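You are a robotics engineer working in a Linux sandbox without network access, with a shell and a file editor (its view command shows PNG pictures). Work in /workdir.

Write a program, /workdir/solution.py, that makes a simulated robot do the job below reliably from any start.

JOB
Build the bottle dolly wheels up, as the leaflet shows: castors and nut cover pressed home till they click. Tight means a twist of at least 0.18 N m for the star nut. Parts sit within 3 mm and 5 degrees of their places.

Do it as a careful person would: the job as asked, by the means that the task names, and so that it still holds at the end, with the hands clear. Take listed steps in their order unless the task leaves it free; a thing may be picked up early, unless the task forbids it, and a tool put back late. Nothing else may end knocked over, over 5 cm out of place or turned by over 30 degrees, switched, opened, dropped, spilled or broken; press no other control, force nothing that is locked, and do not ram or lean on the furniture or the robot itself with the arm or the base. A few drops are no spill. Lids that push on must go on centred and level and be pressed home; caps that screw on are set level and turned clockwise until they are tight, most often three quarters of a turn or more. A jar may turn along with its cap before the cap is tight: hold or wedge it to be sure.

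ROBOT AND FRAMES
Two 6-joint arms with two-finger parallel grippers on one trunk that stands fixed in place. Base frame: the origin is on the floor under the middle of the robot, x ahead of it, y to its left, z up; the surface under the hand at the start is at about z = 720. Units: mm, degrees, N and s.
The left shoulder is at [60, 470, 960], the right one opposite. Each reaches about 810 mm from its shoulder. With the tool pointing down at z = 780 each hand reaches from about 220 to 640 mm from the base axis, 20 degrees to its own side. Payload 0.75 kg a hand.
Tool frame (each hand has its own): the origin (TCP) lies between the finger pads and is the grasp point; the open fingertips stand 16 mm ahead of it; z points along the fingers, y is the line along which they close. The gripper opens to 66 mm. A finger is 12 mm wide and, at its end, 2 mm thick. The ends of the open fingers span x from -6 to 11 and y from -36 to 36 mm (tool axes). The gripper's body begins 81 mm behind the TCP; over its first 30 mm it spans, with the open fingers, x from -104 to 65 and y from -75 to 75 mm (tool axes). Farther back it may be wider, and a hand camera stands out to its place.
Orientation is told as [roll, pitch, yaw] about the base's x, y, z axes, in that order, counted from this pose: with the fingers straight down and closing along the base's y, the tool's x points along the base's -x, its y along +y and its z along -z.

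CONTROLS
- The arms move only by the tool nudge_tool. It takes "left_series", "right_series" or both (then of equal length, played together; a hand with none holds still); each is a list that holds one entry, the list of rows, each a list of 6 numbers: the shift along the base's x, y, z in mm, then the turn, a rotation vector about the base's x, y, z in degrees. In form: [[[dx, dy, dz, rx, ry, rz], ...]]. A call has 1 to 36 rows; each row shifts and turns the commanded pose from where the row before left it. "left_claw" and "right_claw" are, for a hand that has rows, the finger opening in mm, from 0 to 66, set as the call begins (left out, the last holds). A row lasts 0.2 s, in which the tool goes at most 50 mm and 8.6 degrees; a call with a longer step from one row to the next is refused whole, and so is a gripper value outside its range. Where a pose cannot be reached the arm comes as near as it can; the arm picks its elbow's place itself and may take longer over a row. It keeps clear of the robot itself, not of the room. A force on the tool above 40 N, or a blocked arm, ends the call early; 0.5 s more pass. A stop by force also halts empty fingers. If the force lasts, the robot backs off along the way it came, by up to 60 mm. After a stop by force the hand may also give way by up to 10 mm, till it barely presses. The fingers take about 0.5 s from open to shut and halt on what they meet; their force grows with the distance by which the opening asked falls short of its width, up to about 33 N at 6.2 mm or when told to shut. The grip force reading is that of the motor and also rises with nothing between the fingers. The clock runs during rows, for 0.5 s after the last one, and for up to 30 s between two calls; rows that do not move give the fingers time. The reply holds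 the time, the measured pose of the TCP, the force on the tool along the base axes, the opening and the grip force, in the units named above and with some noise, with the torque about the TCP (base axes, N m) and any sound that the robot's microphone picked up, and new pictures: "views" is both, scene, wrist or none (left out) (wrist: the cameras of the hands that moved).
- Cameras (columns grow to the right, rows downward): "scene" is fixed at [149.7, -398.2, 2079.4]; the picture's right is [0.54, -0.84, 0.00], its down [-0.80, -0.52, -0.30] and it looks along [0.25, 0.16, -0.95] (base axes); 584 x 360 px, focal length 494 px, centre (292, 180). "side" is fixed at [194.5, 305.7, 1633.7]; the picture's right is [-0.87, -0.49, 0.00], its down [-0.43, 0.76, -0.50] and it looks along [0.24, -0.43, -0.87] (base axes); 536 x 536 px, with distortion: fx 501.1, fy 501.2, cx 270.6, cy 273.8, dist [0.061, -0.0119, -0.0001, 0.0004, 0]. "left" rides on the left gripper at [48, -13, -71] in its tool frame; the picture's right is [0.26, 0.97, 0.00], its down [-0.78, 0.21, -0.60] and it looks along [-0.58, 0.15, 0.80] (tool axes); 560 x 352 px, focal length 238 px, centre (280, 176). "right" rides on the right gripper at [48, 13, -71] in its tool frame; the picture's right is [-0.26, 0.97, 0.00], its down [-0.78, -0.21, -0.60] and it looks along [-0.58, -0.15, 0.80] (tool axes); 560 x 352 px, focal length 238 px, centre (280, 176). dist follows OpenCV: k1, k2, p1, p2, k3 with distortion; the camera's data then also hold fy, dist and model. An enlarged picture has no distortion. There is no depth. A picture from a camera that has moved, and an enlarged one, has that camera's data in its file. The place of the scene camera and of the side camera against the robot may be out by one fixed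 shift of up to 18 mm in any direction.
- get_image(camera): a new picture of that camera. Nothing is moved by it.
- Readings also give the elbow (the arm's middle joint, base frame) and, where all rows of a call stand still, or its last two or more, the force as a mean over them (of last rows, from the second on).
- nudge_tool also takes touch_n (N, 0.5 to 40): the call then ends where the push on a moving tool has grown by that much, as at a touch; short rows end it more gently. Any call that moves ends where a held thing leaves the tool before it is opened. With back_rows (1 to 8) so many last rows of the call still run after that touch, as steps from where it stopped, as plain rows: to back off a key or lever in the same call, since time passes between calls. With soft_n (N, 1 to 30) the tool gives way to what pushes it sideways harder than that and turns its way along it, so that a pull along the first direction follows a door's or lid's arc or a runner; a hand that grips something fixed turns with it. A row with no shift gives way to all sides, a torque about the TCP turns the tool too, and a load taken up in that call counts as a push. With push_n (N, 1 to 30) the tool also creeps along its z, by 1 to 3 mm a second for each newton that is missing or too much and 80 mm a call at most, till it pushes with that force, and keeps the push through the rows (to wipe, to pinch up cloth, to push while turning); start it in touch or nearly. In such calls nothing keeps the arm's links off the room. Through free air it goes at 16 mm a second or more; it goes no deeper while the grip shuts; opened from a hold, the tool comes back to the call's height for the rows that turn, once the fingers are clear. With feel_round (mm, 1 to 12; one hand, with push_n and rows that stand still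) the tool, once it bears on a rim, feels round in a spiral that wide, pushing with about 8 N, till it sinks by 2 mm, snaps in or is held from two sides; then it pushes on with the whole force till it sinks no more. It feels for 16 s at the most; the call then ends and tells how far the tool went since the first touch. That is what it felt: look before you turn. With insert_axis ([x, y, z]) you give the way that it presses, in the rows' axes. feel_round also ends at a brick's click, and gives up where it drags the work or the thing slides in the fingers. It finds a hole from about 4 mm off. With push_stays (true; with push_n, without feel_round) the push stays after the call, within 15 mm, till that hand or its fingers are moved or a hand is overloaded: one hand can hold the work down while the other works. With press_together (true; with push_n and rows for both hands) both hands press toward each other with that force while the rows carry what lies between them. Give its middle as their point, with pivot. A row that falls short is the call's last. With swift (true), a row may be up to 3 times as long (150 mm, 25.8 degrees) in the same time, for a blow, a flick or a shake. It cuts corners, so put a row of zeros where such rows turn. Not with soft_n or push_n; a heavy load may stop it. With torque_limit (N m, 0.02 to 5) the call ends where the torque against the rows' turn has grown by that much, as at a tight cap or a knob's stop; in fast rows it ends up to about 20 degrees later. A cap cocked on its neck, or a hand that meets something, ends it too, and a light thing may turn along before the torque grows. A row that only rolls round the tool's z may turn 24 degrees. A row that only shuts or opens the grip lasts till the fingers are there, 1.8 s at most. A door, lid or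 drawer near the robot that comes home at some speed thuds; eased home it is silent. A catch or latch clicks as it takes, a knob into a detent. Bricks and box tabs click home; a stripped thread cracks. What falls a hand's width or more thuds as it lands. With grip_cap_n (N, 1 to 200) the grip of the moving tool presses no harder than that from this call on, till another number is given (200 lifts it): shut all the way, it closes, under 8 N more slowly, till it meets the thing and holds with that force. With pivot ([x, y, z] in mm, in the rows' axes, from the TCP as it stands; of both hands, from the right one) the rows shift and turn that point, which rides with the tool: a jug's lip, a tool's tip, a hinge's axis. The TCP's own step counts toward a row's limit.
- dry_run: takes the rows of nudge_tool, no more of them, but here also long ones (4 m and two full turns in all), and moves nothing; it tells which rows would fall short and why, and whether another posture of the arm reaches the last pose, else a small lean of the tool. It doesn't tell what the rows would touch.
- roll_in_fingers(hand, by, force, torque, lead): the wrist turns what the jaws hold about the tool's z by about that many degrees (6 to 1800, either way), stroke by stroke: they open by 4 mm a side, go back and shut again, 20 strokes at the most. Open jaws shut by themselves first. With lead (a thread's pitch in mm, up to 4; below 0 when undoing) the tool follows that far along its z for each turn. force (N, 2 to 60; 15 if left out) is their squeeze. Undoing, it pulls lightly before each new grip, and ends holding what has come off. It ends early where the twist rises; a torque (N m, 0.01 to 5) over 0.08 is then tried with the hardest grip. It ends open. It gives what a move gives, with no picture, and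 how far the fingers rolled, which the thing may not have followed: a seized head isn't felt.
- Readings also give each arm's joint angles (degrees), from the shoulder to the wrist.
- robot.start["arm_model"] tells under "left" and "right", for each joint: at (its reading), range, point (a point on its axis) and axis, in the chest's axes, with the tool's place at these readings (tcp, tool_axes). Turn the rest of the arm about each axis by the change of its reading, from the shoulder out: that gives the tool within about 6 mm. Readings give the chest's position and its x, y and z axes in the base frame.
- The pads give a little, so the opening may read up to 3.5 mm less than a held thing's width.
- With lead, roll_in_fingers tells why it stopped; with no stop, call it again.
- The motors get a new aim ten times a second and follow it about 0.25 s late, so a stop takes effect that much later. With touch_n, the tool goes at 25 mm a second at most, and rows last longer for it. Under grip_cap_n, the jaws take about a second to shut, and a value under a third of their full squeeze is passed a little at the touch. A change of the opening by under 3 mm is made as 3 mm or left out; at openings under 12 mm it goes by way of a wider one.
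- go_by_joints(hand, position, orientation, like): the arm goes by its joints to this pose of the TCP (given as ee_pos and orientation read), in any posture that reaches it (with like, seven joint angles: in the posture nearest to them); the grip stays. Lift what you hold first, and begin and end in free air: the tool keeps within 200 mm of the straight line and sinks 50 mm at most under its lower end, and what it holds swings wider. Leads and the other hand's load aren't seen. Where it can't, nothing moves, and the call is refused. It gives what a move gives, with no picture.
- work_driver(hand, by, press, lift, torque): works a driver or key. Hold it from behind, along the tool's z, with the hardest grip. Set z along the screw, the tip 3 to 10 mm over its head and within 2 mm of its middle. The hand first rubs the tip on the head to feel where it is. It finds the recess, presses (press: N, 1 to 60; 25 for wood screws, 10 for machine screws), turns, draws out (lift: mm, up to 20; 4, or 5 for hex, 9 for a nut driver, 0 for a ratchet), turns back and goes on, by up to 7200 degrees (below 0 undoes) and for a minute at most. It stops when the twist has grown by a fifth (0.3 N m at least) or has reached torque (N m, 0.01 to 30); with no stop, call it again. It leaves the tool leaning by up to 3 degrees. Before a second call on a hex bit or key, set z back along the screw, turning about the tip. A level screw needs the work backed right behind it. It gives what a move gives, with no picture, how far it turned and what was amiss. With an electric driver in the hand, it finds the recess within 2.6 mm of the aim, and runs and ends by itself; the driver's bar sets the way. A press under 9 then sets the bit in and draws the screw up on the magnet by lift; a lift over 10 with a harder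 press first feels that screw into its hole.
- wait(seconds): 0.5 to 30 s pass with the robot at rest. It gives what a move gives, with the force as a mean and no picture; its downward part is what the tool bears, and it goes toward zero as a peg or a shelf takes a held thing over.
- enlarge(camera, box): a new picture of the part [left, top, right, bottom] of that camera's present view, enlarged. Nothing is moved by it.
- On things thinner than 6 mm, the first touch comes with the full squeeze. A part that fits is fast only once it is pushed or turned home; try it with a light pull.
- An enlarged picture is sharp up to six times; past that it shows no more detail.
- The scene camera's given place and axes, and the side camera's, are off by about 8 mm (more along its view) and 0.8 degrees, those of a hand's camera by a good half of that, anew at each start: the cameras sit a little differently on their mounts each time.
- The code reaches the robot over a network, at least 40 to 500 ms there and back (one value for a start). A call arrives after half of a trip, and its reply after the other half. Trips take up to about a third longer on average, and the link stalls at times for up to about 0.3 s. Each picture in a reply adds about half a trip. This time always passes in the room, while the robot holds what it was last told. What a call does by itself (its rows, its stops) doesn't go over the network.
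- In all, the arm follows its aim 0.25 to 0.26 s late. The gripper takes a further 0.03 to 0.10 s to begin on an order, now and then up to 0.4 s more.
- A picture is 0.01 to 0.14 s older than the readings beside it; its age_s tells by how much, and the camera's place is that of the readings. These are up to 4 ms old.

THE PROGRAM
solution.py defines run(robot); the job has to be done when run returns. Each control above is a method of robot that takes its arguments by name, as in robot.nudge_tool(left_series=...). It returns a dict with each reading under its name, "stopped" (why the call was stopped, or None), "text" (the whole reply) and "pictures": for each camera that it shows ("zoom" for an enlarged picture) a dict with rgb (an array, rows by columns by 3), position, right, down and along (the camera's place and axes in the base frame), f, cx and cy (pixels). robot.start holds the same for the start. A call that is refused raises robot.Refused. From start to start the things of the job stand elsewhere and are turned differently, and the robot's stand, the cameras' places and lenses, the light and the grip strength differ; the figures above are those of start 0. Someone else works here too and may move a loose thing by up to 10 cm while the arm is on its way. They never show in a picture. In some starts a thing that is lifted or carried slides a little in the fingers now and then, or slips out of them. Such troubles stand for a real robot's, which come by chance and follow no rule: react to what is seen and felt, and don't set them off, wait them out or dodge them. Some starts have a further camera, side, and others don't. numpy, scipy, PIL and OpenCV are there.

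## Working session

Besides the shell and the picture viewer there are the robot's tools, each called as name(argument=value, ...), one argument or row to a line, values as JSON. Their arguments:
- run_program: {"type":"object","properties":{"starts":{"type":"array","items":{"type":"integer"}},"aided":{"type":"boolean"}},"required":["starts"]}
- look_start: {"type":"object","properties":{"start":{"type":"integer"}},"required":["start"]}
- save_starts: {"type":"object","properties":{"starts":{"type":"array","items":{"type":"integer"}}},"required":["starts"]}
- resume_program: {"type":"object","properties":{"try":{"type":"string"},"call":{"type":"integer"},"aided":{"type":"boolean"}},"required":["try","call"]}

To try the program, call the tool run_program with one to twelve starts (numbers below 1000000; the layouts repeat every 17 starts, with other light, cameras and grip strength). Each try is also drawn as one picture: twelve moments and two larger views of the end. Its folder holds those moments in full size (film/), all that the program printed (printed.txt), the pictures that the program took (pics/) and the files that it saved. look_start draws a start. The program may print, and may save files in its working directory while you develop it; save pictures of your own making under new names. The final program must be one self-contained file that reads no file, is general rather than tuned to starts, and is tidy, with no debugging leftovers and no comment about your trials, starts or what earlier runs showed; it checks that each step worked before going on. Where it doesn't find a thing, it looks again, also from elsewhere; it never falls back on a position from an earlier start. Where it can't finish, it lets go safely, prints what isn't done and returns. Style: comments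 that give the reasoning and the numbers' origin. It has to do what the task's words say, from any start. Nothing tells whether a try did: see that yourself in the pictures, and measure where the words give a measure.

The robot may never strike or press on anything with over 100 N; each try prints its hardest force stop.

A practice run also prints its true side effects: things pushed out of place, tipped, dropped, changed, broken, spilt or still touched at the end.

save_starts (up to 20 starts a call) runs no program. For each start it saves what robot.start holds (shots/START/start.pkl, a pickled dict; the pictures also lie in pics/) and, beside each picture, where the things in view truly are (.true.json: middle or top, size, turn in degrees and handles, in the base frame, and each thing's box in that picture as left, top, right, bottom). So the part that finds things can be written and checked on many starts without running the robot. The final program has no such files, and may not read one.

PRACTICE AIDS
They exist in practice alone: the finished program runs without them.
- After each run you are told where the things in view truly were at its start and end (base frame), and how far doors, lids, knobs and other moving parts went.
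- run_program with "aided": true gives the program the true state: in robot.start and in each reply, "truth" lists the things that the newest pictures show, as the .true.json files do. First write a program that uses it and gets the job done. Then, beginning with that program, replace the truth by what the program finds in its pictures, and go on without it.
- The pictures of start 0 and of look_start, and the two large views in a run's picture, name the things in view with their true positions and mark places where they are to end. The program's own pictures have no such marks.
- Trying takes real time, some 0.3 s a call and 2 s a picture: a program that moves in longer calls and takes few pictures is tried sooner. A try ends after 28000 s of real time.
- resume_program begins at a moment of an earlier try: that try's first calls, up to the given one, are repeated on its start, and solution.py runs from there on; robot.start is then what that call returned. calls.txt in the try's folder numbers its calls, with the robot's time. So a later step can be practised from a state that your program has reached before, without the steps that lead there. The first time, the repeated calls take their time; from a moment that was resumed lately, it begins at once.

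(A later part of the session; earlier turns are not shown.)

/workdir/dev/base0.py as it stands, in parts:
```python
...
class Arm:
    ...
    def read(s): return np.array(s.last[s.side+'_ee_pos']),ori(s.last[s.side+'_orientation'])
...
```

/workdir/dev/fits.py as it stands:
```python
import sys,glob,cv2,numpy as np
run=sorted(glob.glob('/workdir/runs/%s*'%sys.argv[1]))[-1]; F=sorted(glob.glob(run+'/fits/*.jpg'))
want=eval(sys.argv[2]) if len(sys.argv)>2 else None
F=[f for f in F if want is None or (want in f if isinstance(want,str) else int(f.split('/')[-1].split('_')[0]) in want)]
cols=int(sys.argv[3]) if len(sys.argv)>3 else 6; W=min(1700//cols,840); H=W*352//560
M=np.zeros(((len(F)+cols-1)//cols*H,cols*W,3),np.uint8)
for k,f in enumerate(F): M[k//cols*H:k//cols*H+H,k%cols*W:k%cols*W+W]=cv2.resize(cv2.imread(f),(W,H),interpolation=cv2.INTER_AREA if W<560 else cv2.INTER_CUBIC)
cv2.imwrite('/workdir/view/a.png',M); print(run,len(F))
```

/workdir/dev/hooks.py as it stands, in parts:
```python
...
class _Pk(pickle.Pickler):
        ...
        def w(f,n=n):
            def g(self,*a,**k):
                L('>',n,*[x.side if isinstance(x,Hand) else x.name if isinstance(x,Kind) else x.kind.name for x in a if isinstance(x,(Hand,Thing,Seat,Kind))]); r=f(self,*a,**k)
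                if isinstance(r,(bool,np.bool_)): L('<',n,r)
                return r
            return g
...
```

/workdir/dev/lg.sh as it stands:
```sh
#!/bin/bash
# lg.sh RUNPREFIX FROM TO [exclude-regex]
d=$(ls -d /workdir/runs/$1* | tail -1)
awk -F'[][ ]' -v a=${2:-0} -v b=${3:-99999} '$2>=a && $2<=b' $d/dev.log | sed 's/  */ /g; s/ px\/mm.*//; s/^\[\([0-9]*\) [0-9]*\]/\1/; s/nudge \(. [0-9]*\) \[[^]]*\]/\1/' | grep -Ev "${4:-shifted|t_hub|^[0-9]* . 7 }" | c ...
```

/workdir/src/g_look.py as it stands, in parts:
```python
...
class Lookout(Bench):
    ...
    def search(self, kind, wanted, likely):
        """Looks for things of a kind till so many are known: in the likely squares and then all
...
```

```bash
cd /workdir; W=150 dev/lg.sh 047_start97 462 612 'shifted|t_hub|^[0-9]* [rl] [0-9]* |lined up|plate e' | head -120; python3 dev/fits.py 047_start97 '[185,186,187,188,189,190,196,199,200,210,211,212]' 3
```

```text
462 ENTER clamp plate [-0.5 0. ] False [-0.21 0.18 25.2 0.13 -0.15 0. ]
465 fit#252 t_dolly25 e0.75 w0.58 c0.88 s0.12 [ 354. -109.7 745.8] yaw -133.4 tilt 0.0
465 mis [-0.31 -0.37 27.11 0.07 0.08 -0. ]
468 ENTER clamp plate [-0.5 0. ] False [-0.06 -0.49 25.26 0.06 0.03 -0. ]
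473 fit#256 t_dolly25 e0.72 w0.52 c0.89 s0.13 [ 356.2 -110.8 744.5] yaw -134.0 tilt 0.1
473 mis [-2.38 2.15 28.57 -0.28 0.1 0. ]
478 fit#259 t_dolly25 e0.73 w0.53 c0.91 s0.12 [ 355.6 -110.2 745.3] yaw -133.9 tilt 0.0
478 mis [ 1.3 0.45 27.73 0.03 0.03 0. ]
481 ENTER clamp plate [1. 0.] False [ 1.65 0.62 25.94 0.13 -0.04 0. ]
484 fit#263 t_dolly6 e0.73 w0.61 c0.89 s0.14 [ 354.2 -109.6 745.8] yaw -133.6 tilt 0.0
484 mis [-0.35 -3.16 25.83 -0.13 0.18 0. ]
489 fit#266 t_dolly5 e0.74 w0.61 c0.87 s0.13 [ 354.1 -109.8 745.9] yaw -133.4 tilt 0.0
489 mis [-0.5 -1.35 28.18 -0.01 -0.18 -0. ]
492 ENTER clamp plate [-2. 0.] False [-0.09 -1.12 25.3 0.03 -0.27 -0. ]
492 > take_aim right clamp plate
495 fit#270 t_dolly e0.80 w0.78 c0.93 s0.31 [ 354.2 -106.6 747.1] yaw -135.1 tilt 0.0
495 mis [ -60.77 -103.97 49.36 -0.24 0.36 0. ]
499 fit#273 t_dolly e0.64 w0.63 c0.98 s0.13 [ 355.2 -105.5 747.8] yaw -135.1 tilt 0.1
499 mis [-3.08 -1.19 25.38 -0.25 0.3 -0. ]
502 fit#276 t_dolly25 e0.72 w0.53 c0.90 s0.13 [ 356. -110.7 744.7] yaw -134.0 tilt 0.1
502 mis [-2.25 5.54 29.84 -0.29 0.05 0. ]
505 fit#279 t_dolly25 e0.71 w0.51 c0.90 s0.12 [ 356. -109.9 745. ] yaw -134.2 tilt 0.0
505 mis [-1.39 -0.29 26.22 -0.06 -0.04 -0. ]
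508 ENTER clamp plate [-0.5 1.2] False [-1.34 -0.28 26.05 -0.1 -0.08 -0. ]
511 fit#283 t_dolly3 e0.66 w0.60 c0.98 s0.15 [ 357. -106.6 746.7] yaw -135.5 tilt 0.1
511 mis [-1.32 -4.68 25.53 0.05 0.07 0. ]
514 fit#286 t_dolly e0.67 w0.61 c0.97 s0.13 [ 357.5 -106.9 746.3] yaw -135.5 tilt 0.0
514 mis [ 0.53 -0.68 27.74 0.28 0.14 0. ]
517 ENTER clamp plate [-0.5 -1.2] False [ 0.94 -0.36 24.79 0.36 0.04 0. ]
520 fit#290 t_dolly e0.68 w0.63 c0.97 s0.13 [ 355.2 -105.3 748.2] yaw -135.0 tilt 0.1
520 mis [ 3.64 -0.17 25.14 -0.08 0.03 -0. ]
524 fit#293 t_dolly e0.66 w0.61 c0.98 s0.13 [ 355.1 -105.5 748. ] yaw -135.0 tilt 0.1
524 mis [ 1.24 2.15 26.59 -0.13 0.11 -0. ]
527 ENTER clamp plate [2.5 0. ] False [ 1.47 2.5 23.02 -0.05 0.03 -0. ]
532 fit#297 t_dolly e0.68 w0.66 c0.98 s0.15 [ 355.2 -105.2 748.1] yaw -135.1 tilt 0.1
532 mis [-3.05 -3.96 26.85 -0.46 0.02 0. ]
535 ENTER clamp plate [-3.5 0. ] False [-2.76 -3.67 23. -0.41 -0.1 0. ]
535 SETBACK the clamp plate would not go onto its seat
535 > withdraw right
535 > put_down right
538 > let_go right
542 > grasp right
545 fit#301 tray e0.78 w0.67 c0.97 s0.32 [ 310.3 -393.2 736. ] yaw -0.3 tilt 0.1
545 fit#302 cover e0.93 w0.91 c1.00 s0.83 [ 275.6 -429.8 729.5] yaw 1.6 tilt 0.8
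545 fit#303 castor e0.00 w0.00 c0.00 s0.00 [ 8.5 0. 36. ] yaw 0.0 tilt 0.0
547 SETBACK the clamp plate was not where it had been
547 > grasp right
550 fit#307 tray e0.85 w0.75 c0.95 s0.25 [ 310.7 -392. 733.5] yaw -0.3 tilt 0.0
550 fit#308 cover e0.93 w0.88 c1.00 s0.79 [ 275.8 -429.5 728.9] yaw 1.5 tilt 1.8
557 > take_aim right clamp plate
560 fit#312 t_dolly e0.85 w0.84 c0.96 s0.28 [ 355.1 -105.4 746. ] yaw -135.5 tilt 0.0
560 mis [-56.24 -98.26 56.49 0.4 -0.14 0. ]
565 fit#315 t_dolly25 e0.74 w0.54 c0.91 s0.12 [ 356. -110.5 744.8] yaw -134.0 tilt 0.0
565 mis [-1.67 4.19 27.27 0.08 0.2 0. ]
570 fit#318 t_dolly25 e0.72 w0.48 c0.91 s0.11 [ 355.8 -110.8 744.6] yaw -133.9 tilt 0.0
570 mis [ 0.45 -0.08 27.54 0.22 -0.46 -0. ]
573 ENTER clamp plate [-0.5 0. ] False [ 0.82 0.18 26.34 0.34 -0.5 -0. ]
576 fit#322 t_dolly25 e0.74 w0.59 c0.91 s0.12 [ 354.3 -109.5 745.9] yaw -133.6 tilt 0.0
576 mis [ 0.96 -1.49 26.88 -0.24 0.18 -0. ]
580 fit#325 t_dolly25 e0.75 w0.52 c0.91 s0.12 [ 356. -110. 745.] yaw -134.2 tilt 0.0
580 mis [-2.52 0.58 28.75 -0.17 -0.14 0. ]
583 fit#328 t_dolly5 e0.75 w0.60 c0.90 s0.12 [ 354.2 -109.8 745.9] yaw -133.5 tilt 0.0
583 mis [ 0.93 -0.68 27.19 0.02 -0.16 -0. ]
586 ENTER clamp plate [-0.5 0. ] False [ 1.53 -0.21 25.22 0.09 -0.27 -0. ]
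591 fit#332 t_dolly25 e0.69 w0.53 c0.99 s0.13 [ 355.5 -105.2 745.6] yaw -135.2 tilt 0.1
591 mis [-1.33 -3.06 28.11 -0.08 -0.07 -0. ]
594 fit#335 t_dolly25 e0.67 w0.48 c0.99 s0.12 [ 355.5 -105.4 745.2] yaw -135.1 tilt 0.0
594 mis [ 0.24 0.87 27.8 -0.14 0.03 0. ]
597 ENTER clamp plate [1. 0.] False [ 0.73 1.46 25.83 0.03 -0.09 -0. ]
601 fit#339 t_dolly25 e0.72 w0.57 c0.99 s0.13 [ 355.4 -105.2 745.8] yaw -135.2 tilt 0.1
601 mis [-1.95 -2.4 26.67 -0.11 0.11 0. ]
604 fit#342 t_dolly25 e0.67 w0.55 c0.99 s0.13 [ 354.8 -105.3 747.2] yaw -135.2 tilt 0.0
604 mis [-0.98 -1.24 16.24 0.11 -0.01 0. ]
604 ENTER clamp plate [-2. 0.] True [-0.98 -1.24 16.24 0.11 -0.01 0. ]
605 > let_go right
608 > confirm right clamp plate clamp plate
610 fit#345 t_dolly25 e0.61 w0.57 c0.99 s0.23 [ 354.3 -106.2 745.9] yaw -135.5 tilt 0.0
610 SEATED clamp plate True [-0.45 0.14 0.69 -0.1 -0.57 -0. ]
610 STEP add clamp plate 1 985s cpu 45s
610 CHECKPOINT add clamp plate 1 610
610 > grasp right
612 fit#347 nut e0.76 w0.73 c0.94 s1.00 [ 200.3 -453.5 737.1] yaw -0.7 tilt 0.9
/workdir/runs/047_start97 12
```

View /workdir/view/a.png

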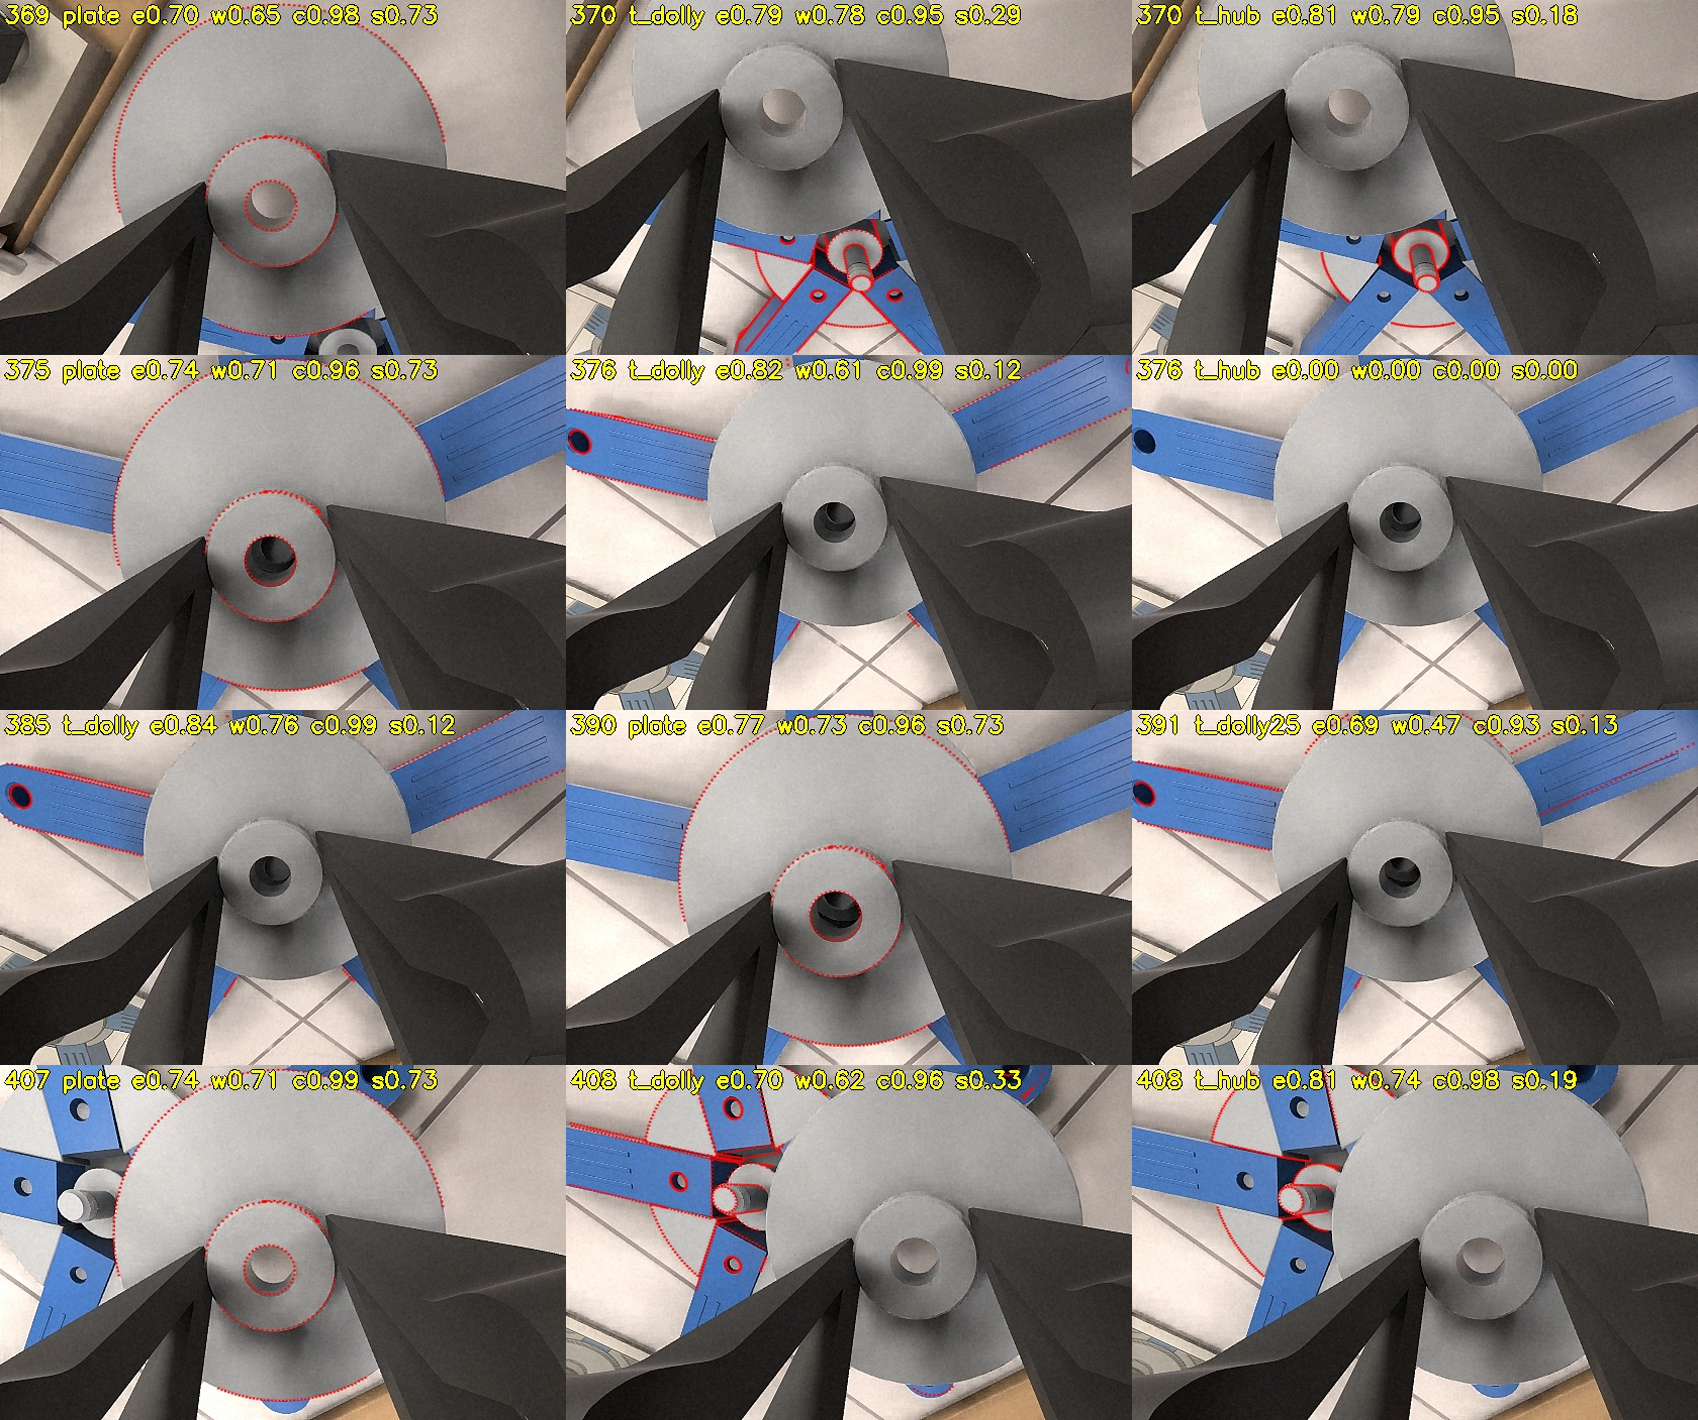

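```bash
cd /workdir; cat > dev/s1.py <<'E'
import glob,re,numpy as np
np.set_printoptions(precision=1,suppress=True)
def vec(s): return np.array(s.split(),float)
for d in sorted(glob.glob('/workdir/runs/04[4-7]*')):
    try: Ls=open(d+'/dev.log').read().split('\n')
    except: continue
    st=None; van=None; hov=None; n=0; first=None
    for l in Ls:
        if '> take_aim right clamp plate' in l: st='v'; continue
        if st is None: continue
        m=re.search(r't_dolly\d* e([\d.]+) w([\d.]+).*?\[(.*?)\] yaw',l.split('] ',1)[1] if '] ' in l else '')
        if m:
            p=vec(m.group(3))
            if st=='v': van=p; st='h'; hovs=[]
            else: hovs.append(p)
        m=re.search(r' plate e.*?\[(.*?)\] yaw',l)
        if m: pl=vec(m.group(1))
        m=re.search(r'ENTER clamp plate .*\] (True|False) \[(.*)\]',l)
        if m:
            n+=1
            if m.group(1)=='True':
                mis=vec(m.group(2))
                print(d[-12:],n,'hover-van',(hovs[-2]-van)[:2] if len(hovs)>1 else None,'plate-van',(pl-van)[:2],'last-van',(hovs[-1]-van)[:2],'mis',mis[:3]); break
E
python3 dev/s1.py
```

```text
/046_start68 1 hover-van [-1.6  0.5] plate-van [ 5.4 -9.7] last-van [-1.7  0.7] mis [-0.4 -0.4 17.8]
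/046_start70 1 hover-van [0.8 0.1] plate-van [ 6.7 11.5] last-van [-0.4  1.1] mis [-0.5 -0.1 18.9]
/046_start72 1 hover-van [-2.1 -0.5] plate-van [6.5 7.7] last-van [-1.7 -1. ] mis [ 0.2 -0.2 19.1]
/046_start73 1 hover-van [0.6 0. ] plate-van [11.2 -3.5] last-van [1.1 0.2] mis [-1.3  0.3 17.3]
/046_start74 1 hover-van [-0.3  0.1] plate-van [ 7.8 10.2] last-van [-0.3  0.1] mis [-0.2  0.1 17.1]
/046_start75 1 hover-van [1.6 0.6] plate-van [12.4 -3.8] last-van [2.  0.4] mis [-0.8  0.3 17.5]
/046_start76 1 hover-van [-0.5  1.2] plate-van [ 7.  10.6] last-van [-0.5  1.3] mis [-0.3 -0.5 18.8]
/046_start77 1 hover-van [-1.2 -0.4] plate-van [ 3.8 12.1] last-van [-1.2  0.3] mis [ 0.  -0.2 18.2]
/046_start79 1 hover-van [-2.  0.] plate-van [ 9.1 -3.7] last-van [-2.3  0.1] mis [-0.1 -0.1 16.4]
/046_start81 2 hover-van [ 0.8 -0.9] plate-van [ 8.3 10.1] last-van [ 1.  -0.6] mis [-0.8  0.2 17.4]
/046_start83 2 hover-van [0.4 0.6] plate-van [ 3.2 13.4] last-van [0.7 0.6] mis [-0.2 -0.1 17.5]
/046_start84 1 hover-van [1.2 1.9] plate-van [ 7.1 13. ] last-van [1.7 2. ] mis [-0.7 -0.1 16.7]
/047_start68 1 hover-van [-1.7  0.8] plate-van [ 7.6 -8.7] last-van [-1.6  0.9] mis [ 0.  -0.7 15.6]
/047_start79 1 hover-van [-1.1 -0.4] plate-van [ 6.8 10.2] last-van [-1.1  0.1] mis [-0.4  0.4 16.6]
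/047_start84 3 hover-van [-0.5  1.5] plate-van [ 1.5 14.5] last-van [0.2 2.1] mis [-0.4 -0.5 17.2]
/047_start86 1 hover-van [0.3 1. ] plate-van [6.9 9.2] last-van [0.5 0.7] mis [-1.3 -0.9 15.8]
/047_start88 1 hover-van [0.3 1.3] plate-van [7.  9.5] last-van [-0.1  0.9] mis [-0.9 -1.1 15.7]
/047_start89 1 hover-van [-1.7 -0.4] plate-van [5.6 9. ] last-van [-1.7 -0.5] mis [-0.4 -0.7 16.6]
/047_start94 1 hover-van [-0.4 -0.1] plate-van [11.4 -4.4] last-van [-0.1  0. ] mis [ 0.1 -0.4 16.3]
/047_start95 1 hover-van [ 0.1 -0.6] plate-van [-11.1   5.5] last-van [ 0.2 -0.3] mis [-0.4  0.1 17.2]
/047_start97 20 hover-van [0.3 0.2] plate-van [7.1 8.2] last-van [-0.3  0.1] mis [-1.  -1.2 16.2]
/047_start98 1 hover-van [-0.6  0.7] plate-van [7.8 9.9] last-van [-0.6  0.6] mis [ 0.1 -0.1 17.7]
/047_start99 1 hover-van [-0.4  0.6] plate-van [ 6.8 10.4] last-van [-0.3  0.5] mis [-0.8 -0.5 17. ]
```

```bash
cd /workdir; for d in runs/047*; do echo $d $(grep -E 'ENTER arm' $d/dev.log | sed 's/.*\] \(True\|False\).*/\1/' | tr -d '\n' | sed 's/True/T/g;s/False/f/g'); done; grep -E 'ENTER arm.*False' runs/047*/dev.log | sed 's/runs.047_start//;s/.dev.log//;s/  */ /g' | cut -c1-110
```

```text
runs/047_start68 TTTTT
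runs/047_start73 fffffffffT
runs/047_start79 TTffTffTT
runs/047_start84 TTTTT
runs/047_start86 TTffffTTT
runs/047_start88 TTffffTffTT
runs/047_start89 TTTTT
runs/047_start94 TTTTT
runs/047_start95 TTTTfffT
runs/047_start97 TTTfTT
runs/047_start98 TTfTTfT
runs/047_start99 TTTTT
73:[151 259] ENTER arm [-1.5 0. ] False [ 0.77 -0.8 21.95 -0.46 -0.48 0.06]
73:[165 282] ENTER arm [-1.5 0. ] False [ 0.83 -2.1 19.79 1.75 -0.06 -0.05]
73:[186 318] ENTER arm [0. 0.] False [ 7.29 -6.01 25.44 0.37 -0.89 0.25]
73:[204 348] ENTER arm [-3. 0.] False [ 2.01 -2.87 22.38 5.62 -0.22 -0.74]
73:[223 374] ENTER arm [-1.5 1.2] False [ 6.05 -3.16 12.99 9.49 2.13 0.55]
73:[236 395] ENTER arm [-1.5 -1.2] False [ 0.14 -4.25 26.44 -1.92 -0.05 0.03]
73:[252 419] ENTER arm [1.5 0. ] False [-0.18 -6.85 25.77 -1.62 -0.07 -0.27]
73:[258 427] ENTER arm [-4.5 0. ] False [-0.68 -3.48 28.36 -2.35 -0.3 -0.03]
73:[303 512] ENTER arm [-1.5 0. ] False [ 0.57 -0.76 19.49 1.8 -0.16 -0.19]
79:[185 267] ENTER arm [-1.5 0. ] False [-1.29 1.01 20.75 -0.22 0.03 0.28]
79:[192 276] ENTER arm [-1.5 0. ] False [ 0.76 0.83 18.75 -0.1 -0.14 0.02]
79:[227 322] ENTER arm [-1.5 0. ] False [ 0.62 1.46 18.77 -0.2 -0.22 0.62]
79:[235 333] ENTER arm [-1.5 0. ] False [-0.05 0.7 18.53 -0.27 -0.2 0.28]
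86:[203 334] ENTER arm [-1.5 0. ] False [ 0.12 0.23 20.26 0.02 0. 0.16]
86:[217 357] ENTER arm [-1.5 0. ] False [ 0.3 -0.56 20.04 -0.41 -0.19 -0.16]
86:[233 381] ENTER arm [0. 0.] False [-0.08 -0.85 20.69 -0.07 -0.23 -0.17]
86:[245 399] ENTER arm [-3. 0.] False [-0.16 -0.13 20.52 -0.42 -0.16 0.17]
88:[216 405] ENTER arm [-1.5 0. ] False [-0.37 1.33 20.17 -0.09 -0.1 0.01]
88:[234 436] ENTER arm [-1.5 0. ] False [ 0.44 0.13 19.9 -0.24 -0.28 -0.12]
88:[243 453] ENTER arm [0. 0.] False [ 0.1 -0.09 20.48 -0.3 -0.23 -0.32]
88:[249 462] ENTER arm [-3. 0.] False [-0.51 1.45 20.63 -0.25 -0.03 -0.1 ]
88:[308 575] ENTER arm [-1.5 0. ] False [ 0.34 1.19 19.83 -0.04 -0.13 0.34]
88:[315 588] ENTER arm [-1.5 0. ] False [ 0.95 -1.12 19.97 -0.3 -0.03 -0.2 ]
95:[417 626] ENTER arm [-1.5 0. ] False [-0.35 0.34 20.12 -0.51 -0.14 -0.27]
95:[425 638] ENTER arm [-1.5 0. ] False [ 1.3 -1.93 20.4 -0.67 -0.32 0.06]
95:[433 649] ENTER arm [0. 0.] False [ 1.92 -2.66 20.12 -1.09 -0.09 -0.02]
97:[257 458] ENTER arm [-1.5 0. ] False [-0.14 -1.12 19.22 -0.68 -0.44 0.12]
98:[239 356] ENTER arm [-1.5 0. ] False [-0.21 -0.35 20.21 -0.53 -0.39 -0.2 ]
98:[315 471] ENTER arm [-1.5 0. ] False [ 0.54 -1.6 19.98 -0.38 0.01 -0.06]
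```

```bash
cd /workdir; grep -E 'STEP|SETBACK' runs/047_start94/dev.log | cut -c1-100 | tail -22; W=120 dev/lg.sh 047_start94 560 680 'shifted|t_hub|^[0-9]* [rl] [0-9]* |lined up|t_dolly|t_arm|mis' | head -70
```

```text
[243 362] SETBACK the left hand finds no grip on the arm
[254 381] SETBACK lost track of the arm
[289 429] STEP add arm 4 144s cpu 3s
[292 432] SETBACK the left hand finds no grip on the arm
[338 498] STEP add arm 5 117s cpu 3s
[367 545] STEP add clamp plate 1 109s cpu 7s
[482 737] STEP add star nut 1 670s cpu 10s
[510 777] STEP add nut cover 1 100s cpu 3s
[536 817] STEP add castor 1 95s cpu 4s
[563 858] STEP add castor 2 100s cpu 5s
[596 906] STEP add castor 3 110s cpu 5s
[640 974] STEP add castor 4 155s cpu 5s
[767 1160] SETBACK the castor would not go onto its seat
[860 1284] SETBACK the castor would not go onto its seat
[871 1303] SETBACK the left hand finds no grip on the castor
[995 1484] SETBACK the castor would not go onto its seat
[1080 1600] SETBACK the castor would not go onto its seat
[1091 1619] SETBACK the left hand finds no grip on the castor
[1217 1828] SETBACK the castor would not go onto its seat
[1311 1962] SETBACK the castor would not go onto its seat
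[1424 2138] SETBACK the castor would not go onto its seat
[1529 2295] SETBACK the castor would not go onto its seat
560 TEXT heard: snap
560 > let_go right
563 STEP add castor 2 100s cpu 5s
563 CHECKPOINT add castor 2 563
563 > grasp right
565 fit#261 castor e0.72 w0.69 c0.89 s1.00 [ 532.9 -377.4 763.3] yaw -5.1 tilt 0.1
566 fit#262 tray e0.72 w0.62 c0.97 s0.31 [ 489.1 -374.1 731.5] yaw -4.7 tilt 0.0
566 fit#263 castor e0.75 w0.74 c0.86 s0.95 [ 599.9 -414.4 763.1] yaw -5.2 tilt 0.4
568 fit#264 castor e0.72 w0.71 c0.91 s0.97 [ 532.8 -377.1 763.6] yaw -5.2 tilt 0.5
573 fit#265 castor e0.69 w0.64 c0.89 s0.84 [ 530.3 -379.4 799.9] yaw -4.9 tilt 0.8
573 > take_aim right castor
575 fit#266 castor e0.67 w0.59 c0.91 s0.80 [ 385.6 -235. 809.8] yaw -124.4 tilt 2.8
582 fit#269 castor e0.66 w0.57 c0.92 s0.81 [ 368.4 -198.3 788.7] yaw -125.3 tilt 0.2
586 fit#272 castor e0.66 w0.57 c0.91 s0.81 [ 368.7 -199.4 788. ] yaw -124.8 tilt 0.2
586 fit#273 castor e0.65 w0.56 c0.91 s0.82 [ 368.8 -199.4 788. ] yaw -124.6 tilt 0.1
589 fit#276 castor e0.66 w0.58 c0.91 s0.81 [ 369.6 -198.5 775.9] yaw -124.8 tilt 0.0
590 ENTER castor [-0.5 0. ] True [ 0.01 0.06 11.37 -0. 0.01 0.09]
590 > bear_on right castor
593 TEXT heard: snap
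593 > let_go right
596 STEP add castor 3 110s cpu 5s
596 CHECKPOINT add castor 3 596
596 > swing_dolly
596 > grasp right
598 fit#279 dolly e0.77 w0.76 c0.94 s0.83 [436.1 -87.5 762.1] yaw 163.6 tilt 0.5
601 fit#280 dolly e0.73 w0.71 c0.91 s0.50 [435.5 -85.9 762.2] yaw 163.6 tilt 0.2
606 > slide right
607 > let_go right
612 fit#281 dolly e0.70 w0.66 c0.91 s0.77 [438.8 -82.5 761.7] yaw -150.3 tilt 1.3
613 > grasp right
615 fit#282 castor e0.73 w0.72 c0.89 s1.00 [ 598.3 -415.5 763.4] yaw -4.9 tilt 0.2
616 fit#283 tray e0.85 w0.80 c0.96 s0.30 [ 487.3 -375.7 731.7] yaw -4.9 tilt 0.0
616 fit#284 castor e0.00 w0.00 c0.00 s0.00 [ 8.5 0. 36. ] yaw 0.0 tilt 0.0
618 fit#285 castor e0.71 w0.68 c0.93 s0.97 [ 597.7 -415.6 763.4] yaw -4.8 tilt 0.7
624 fit#286 castor e0.71 w0.67 c0.86 s0.86 [ 595.7 -415.4 797.3] yaw -5.0 tilt 0.5
624 > take_aim right castor
626 fit#287 castor e0.68 w0.61 c0.92 s0.84 [308.2 -20.2 814.9] yaw 136.7 tilt 1.3
631 fit#290 castor e0.67 w0.62 c0.93 s0.83 [341.9 34.4 787.5] yaw 135.4 tilt 0.3
634 fit#293 castor e0.66 w0.62 c0.93 s0.83 [342.1 35. 775.7] yaw 135.5 tilt 0.4
635 ENTER castor [-0.5 0. ] True [ 0.07 -0.41 11.15 0.1 -0.4 0.03]
635 > bear_on right castor
637 TEXT heard: snap
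637 > let_go right
640 STEP add castor 4 155s cpu 5s
640 CHECKPOINT add castor 4 640
640 > swing_dolly
640 > grasp right
642 fit#296 dolly e0.73 w0.72 c0.95 s0.68 [434.8 -76.2 761.4] yaw -149.6 tilt 1.4
645 fit#297 dolly e0.70 w0.66 c0.96 s0.23 [435.8 -74.8 760.5] yaw -149.3 tilt 1.1
648 > slide right
649 > let_go right
654 fit#298 dolly e0.74 w0.70 c0.95 s0.70 [435.4 -79.4 761.5] yaw -134.5 tilt 0.6
655 > grasp right
657 fit#299 castor e0.17 w0.15 c0.44 s1.00 [ 646.1 -330.6 752.3] yaw -174.9 tilt 92.9
657 fit#300 castor e0.70 w0.67 c0.92 s1.00 [ 638.9 -329. 749.2] yaw 176.9 tilt 90.2
658 fit#301 tray e0.73 w0.70 c0.97 s0.21 [ 480.8 -373.8 732.9] yaw -5.3 tilt 0.0
660 fit#302 castor e0.68 w0.61 c0.97 s0.73 [ 638.6 -329.1 749.3] yaw 176.9 tilt 90.4
666 fit#303 castor e0.65 w0.54 c0.97 s0.61 [ 638.1 -328.6 785.3] yaw 177.3 tilt 90.5
666 fit#304 castor e0.65 w0.54 c0.97 s0.61 [ 638.1 -328.6 785.3] yaw 177.3 tilt 90.5
666 > hand_over right
669 fit#305 castor e0.64 w0.61 c0.90 s1.00 [ 408.1 -138.8 836.1] yaw 10.9 tilt 40.2
671 fit#306 castor e0.63 w0.59 c0.88 s1.00 [ 408.3 -138.9 836. ] yaw 10.8 tilt 39.9
675 > let_go right
679 > take_aim left castor
```

```bash
cd /workdir; W=120 dev/lg.sh 047_start94 679 740 'shifted|t_hub|^[0-9]* [rl] [0-9]* |lined up|t_dolly|t_arm' | head -40; python3 dev/fits.py 047_start94 '[265,269,290,307,308,311,312,315,316]' 3
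```

```text
679 > take_aim left castor
681 fit#307 castor e0.61 w0.59 c0.96 s0.83 [437.8 75. 816.4] yaw 80.0 tilt 5.7
681 fit#308 castor e0.61 w0.59 c0.96 s0.83 [437.8 75. 816.4] yaw 80.0 tilt 5.7
682 mis [-31.86 2.84 51.31 5.7 0.41 -0.86]
686 fit#311 castor e0.62 w0.59 c0.97 s0.83 [468.7 76.6 788.3] yaw 81.1 tilt 0.8
686 fit#312 castor e0.62 w0.59 c0.97 s0.84 [468.7 76.6 788.3] yaw 81.1 tilt 0.8
687 mis [ 0.47 0.96 24.28 -0.37 -0.72 -0.14]
690 fit#315 castor e0.62 w0.60 c0.97 s0.79 [467.5 76. 786.6] yaw 81.1 tilt 0.3
690 fit#316 castor e0.62 w0.60 c0.97 s0.80 [467.5 76. 786.6] yaw 81.1 tilt 0.3
691 mis [-0.82 1.01 22.44 0.03 -0.33 -0.24]
694 fit#319 castor e0.60 w0.58 c0.85 s0.84 [467.4 77.4 789.8] yaw 81.1 tilt 0.6
694 fit#320 castor e0.60 w0.58 c0.85 s0.84 [467.4 77.4 789.8] yaw 81.1 tilt 0.5
694 ENTER castor [-0.5 0. ] False [ 0.31 0.55 19.1 -0.01 -0.4 -0.16]
698 fit#321 castor e0.62 w0.60 c0.91 s0.82 [467.8 75.2 787.7] yaw 81.2 tilt 0.2
698 fit#322 castor e0.62 w0.60 c0.91 s0.81 [467.8 75.2 787.7] yaw 81.2 tilt 0.2
699 mis [-1.1 0.19 23.4 -0.03 -0.11 -0.04]
702 fit#325 castor e0.60 w0.58 c0.92 s0.84 [466.8 77.3 788.2] yaw 81.3 tilt 0.6
702 fit#326 castor e0.60 w0.58 c0.92 s0.84 [466.8 77.3 788.2] yaw 81.3 tilt 0.6
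702 ENTER castor [-0.5 0. ] False [ 0.79 -0.62 18.77 -0.28 -0.31 0.09]
705 fit#327 castor e0.61 w0.59 c0.91 s0.79 [469. 74.5 788.9] yaw 81.3 tilt 0.4
705 fit#328 castor e0.61 w0.59 c0.91 s0.79 [469. 74.6 788.9] yaw 81.3 tilt 0.3
706 mis [ 0.19 -1. 24.82 -0.31 -0.1 0.25]
709 fit#331 castor e0.62 w0.59 c0.94 s0.79 [468.1 76.2 788.9] yaw 81.2 tilt 0.3
709 fit#332 castor e0.61 w0.59 c0.94 s0.79 [468.1 76.2 788.9] yaw 81.2 tilt 0.3
709 ENTER castor [1. 0.] False [ 1. -1.43 19.44 -0.43 -0.19 0.33]
711 fit#333 castor e0.61 w0.59 c0.95 s0.80 [467. 77.4 787.8] yaw 81.4 tilt 0.2
711 fit#334 castor e0.61 w0.59 c0.95 s0.81 [467. 77.4 787.8] yaw 81.4 tilt 0.2
712 mis [-2.42 2.35 23.79 -0.07 0.12 0.39]
715 fit#337 castor e0.61 w0.59 c0.96 s0.83 [465.9 79.7 787.3] yaw 81.1 tilt 0.7
715 fit#338 castor e0.61 w0.59 c0.96 s0.83 [465.9 79.8 787.3] yaw 81.1 tilt 0.7
715 ENTER castor [-2. 0.] False [-1.29 1.76 19.09 -0.32 -0.07 0.48]
715 > take_aim left castor
717 fit#339 castor e0.60 w0.58 c0.93 s0.83 [432.1 75.4 809.7] yaw 79.6 tilt 1.2
717 fit#340 castor e0.61 w0.58 c0.93 s0.83 [432.1 75.4 809.7] yaw 79.6 tilt 1.2
718 mis [-38.69 0.43 44.97 0.56 1.13 -0.8 ]
721 fit#343 castor e0.62 w0.59 c0.89 s0.79 [470.3 76.3 788.6] yaw 80.1 tilt 0.5
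721 fit#344 castor e0.61 w0.57 c0.89 s0.79 [470.2 76.2 788.6] yaw 80.1 tilt 0.5
722 mis [ 0.85 0.49 24.47 0.08 -0.51 -0.86]
725 fit#347 castor e0.62 w0.59 c0.93 s0.79 [469.2 77.7 789.5] yaw 80.0 tilt 0.5
725 fit#348 castor e0.61 w0.59 c0.93 s0.79 [469.2 77.6 789.5] yaw 80.0 tilt 0.3
/workdir/runs/047_start94 9
```

View /workdir/view/a.png

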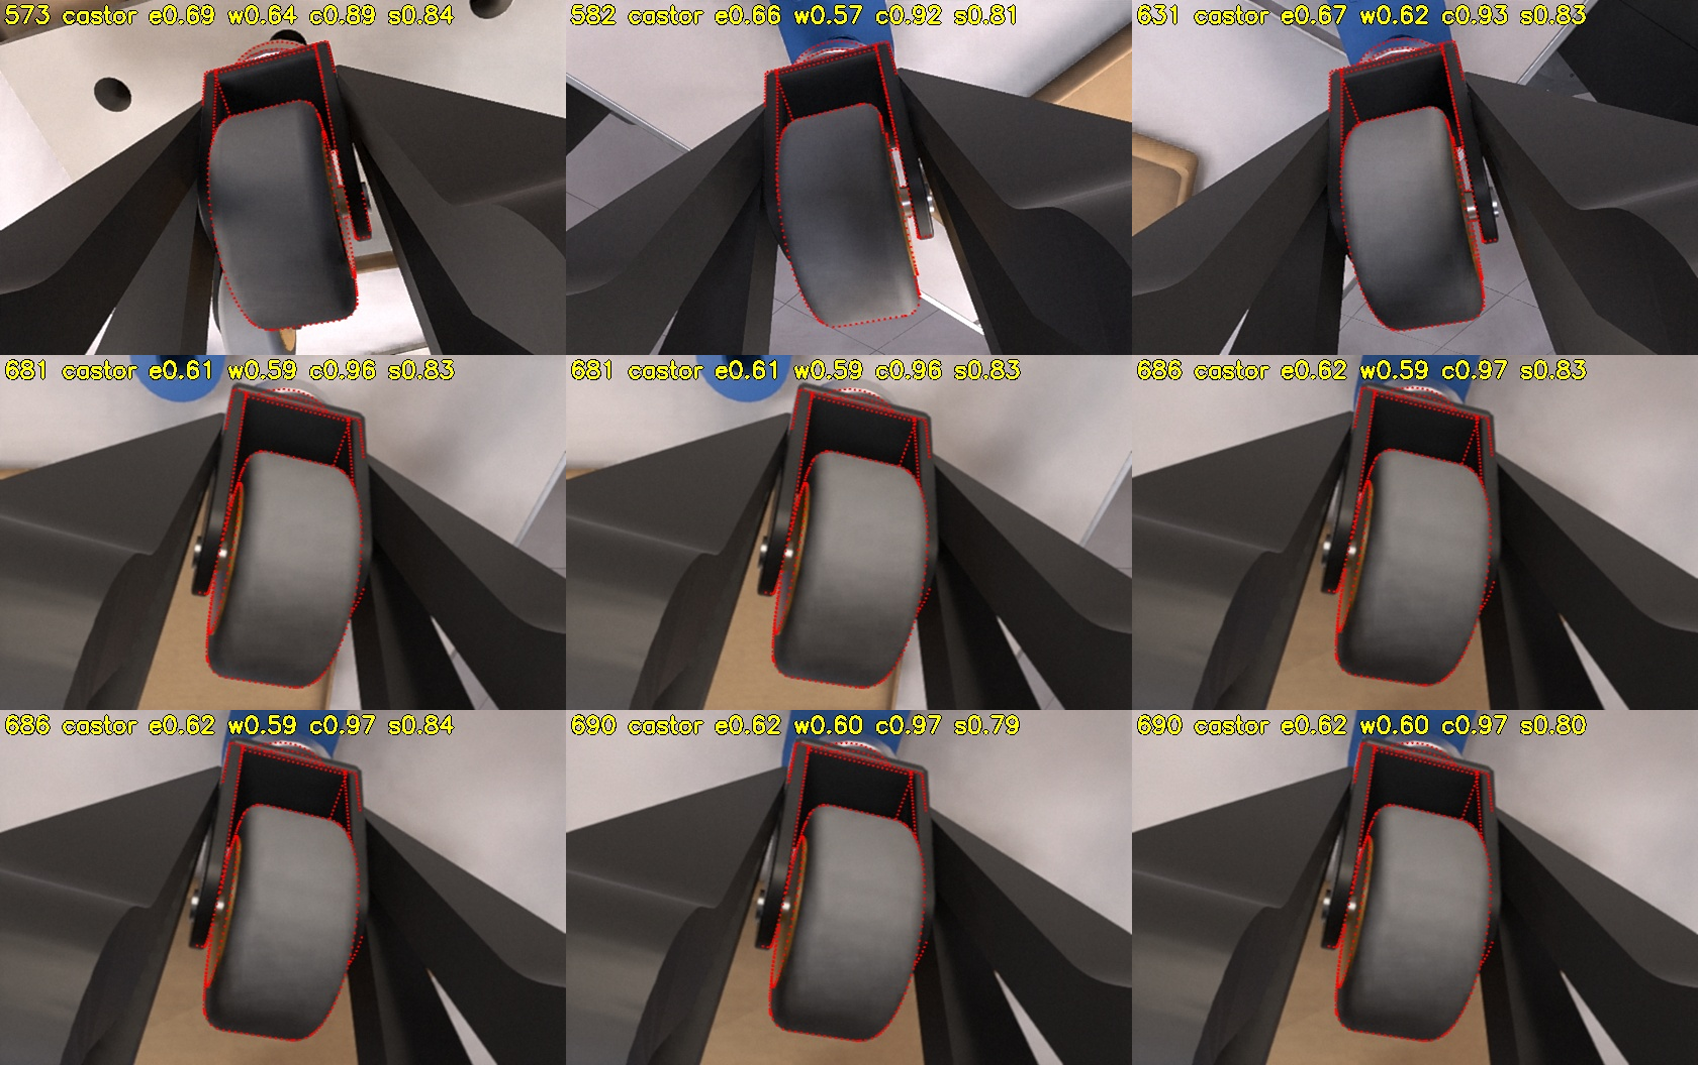

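```bash
cd /workdir; ls -la dev/*.pkl; cat dev/hd7.py; echo ------; cat dev/hd1.py | head -40; ls pics | head; ls pics | wc -l
```

```text
-rw-r--r-- 1 agent agent 26039911 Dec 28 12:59 dev/castorobs.pkl
-rw-r--r-- 1 agent agent   783501 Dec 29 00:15 dev/held.pkl
-rw-r--r-- 1 agent agent   340305 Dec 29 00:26 dev/heldarm.pkl
-rw-r--r-- 1 agent agent   174849 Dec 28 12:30 dev/hubobs.pkl
-rw-r--r-- 1 agent agent   136508 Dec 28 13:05 dev/hubobs2.pkl
exec(open('/workdir/dev/off.py').read())
import sys
kind,grips,f={'arm':(ARM,BY_SIDES,'heldarm'),'castor':(CASTOR,BY_EARS,'held')}[sys.argv[1]]
D=pickle.load(open('/workdir/dev/%s.pkl'%f,'rb'))
def picof(e):
    d=zoomdata(e['run'],e['file']); d['white']=e['white']
    return Picture(d,e['cam'],[(FINGERS[k],w) for k,w in e['fi']])
Lookout.examine=_ex
b=loadck('046_start72',332); b.things=[]; b.in_the_way=lambda *a:[]
class H(Hand):
    tool=None
    def __init__(s): pass
    def picture(s,p): return s.pic
h=H(); b.left=h
for i,seq in enumerate(D):
    if len(seq)<3: continue
    h.hold=inv(seq[0]['tool'])@seq[0]['old']; h.grips=grips; h.load=Thing(kind,pose())
    h.meant=min(grips.tools,key=lambda t:np.abs(t[:3,:3]-h.hold[:3,:3].T).sum())
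    if np.abs(h.meant[:3,:3]-h.hold[:3,:3].T).max()>0.3: continue
    out=[];es=[];old=[]
    for e in seq[:14]:
        h.tool=e['tool']; h.pic=picof(e); h.load.pose=h.tool@h.hold
        ex=b.examine; got=[]
        b.examine=lambda *a,**k:(got.append(ex(*a,**k)),got[-1])[1]
        ok=b.measure_hold(h); del b.examine
        p=(-46.2,0,5.2) if kind is ARM else (0,0,0)
        out.append(np.r_[place(h.hold,p),offset(h.hold,inv(h.meant),np.zeros(3))[3:]]); es.append(max(g.edges for g in got)); old.append(e['e'])
    out=np.array(out); d=np.abs(np.diff(out,axis=0))
    print(i,seq[0]['run'][-2:],seq[0]['n'],len(out),'mean',out.mean(0).round(1),'med step',np.median(d,0).round(1),'max',d.max(0).round(1)[:3],'e %.2f %.2f old %.2f'%(np.mean(es),min(es),min(old)))
------
# data set of held castors: list of sequences of (run, call, picture data, camera, fingers, logged pose)
exec(open('/workdir/dev/off.py').read())
import re
out=[]
for d in sorted(glob.glob('/workdir/runs/046_*')):
    r=os.path.basename(d); C=cams(r); z0=min(v[0] for v in C.values())-1
    F=sorted(glob.glob(d+'/pics/*_zoom.json'),key=lambda f:int(os.path.basename(f).split('_')[0]))
    b=loadck(r,max(int(f.split('_')[-1][:-4]) for f in glob.glob(d+'/ck_*.pkl')))
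    seq=None; seen=set(); contact=False
    for l in open(d+'/dev.log'):
        if '> grasp' in l or '> hand_over' in l or '> let_go' in l and seq and False: seq=None
        if 'ENTER castor' in l and seq: seq[-1]['enter']='True' in l
        m=re.match(r'\[(\d+) \d+\] fit#(\d+) castor e(\S+) .*\[(.*)\] yaw (\S+) tilt (\S+)',l)
        if not m or int(m[1]) not in C: continue
        n=int(m[1]); z,c,fi=C[n]
        if len(fi)<2 or n in seen: continue
        w=np.linalg.norm(fi[0][1][:3,3]-fi[1][1][:3,3]); tool=fi[0][1].copy(); tool[:3,3]=(fi[0][1][:3,3]+fi[1][1][:3,3])/2
        if np.linalg.norm(tool[:3,3]-c[:3,3])>100 or not 24<w<29.5: continue
        side='right' if place(inv(tool),c[:3,3])[1]>0 else 'left'
        if seq is None: seq=[]; out.append(seq)
        seen.add(n); ctr=np.array(m[4].split(),float); R=rz(float(m[5]))
        seq.append(dict(run=r,n=n,file=int(os.path.basename(F[len(F)-len(C)+z-z0-1]).split('_')[0]),cam=c,fi=fi,tool=tool,side=side,white=getattr(b,side).lens.get('white'),
                        old=pose(ctr-R@CASTOR.shape.centre,R),tilt=float(m[6]),e=float(m[3])))
pickle.dump(out,open('/workdir/dev/held.pkl','wb')); print(len(out),sum(map(len,out)),[len(s) for s in out])
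0
```

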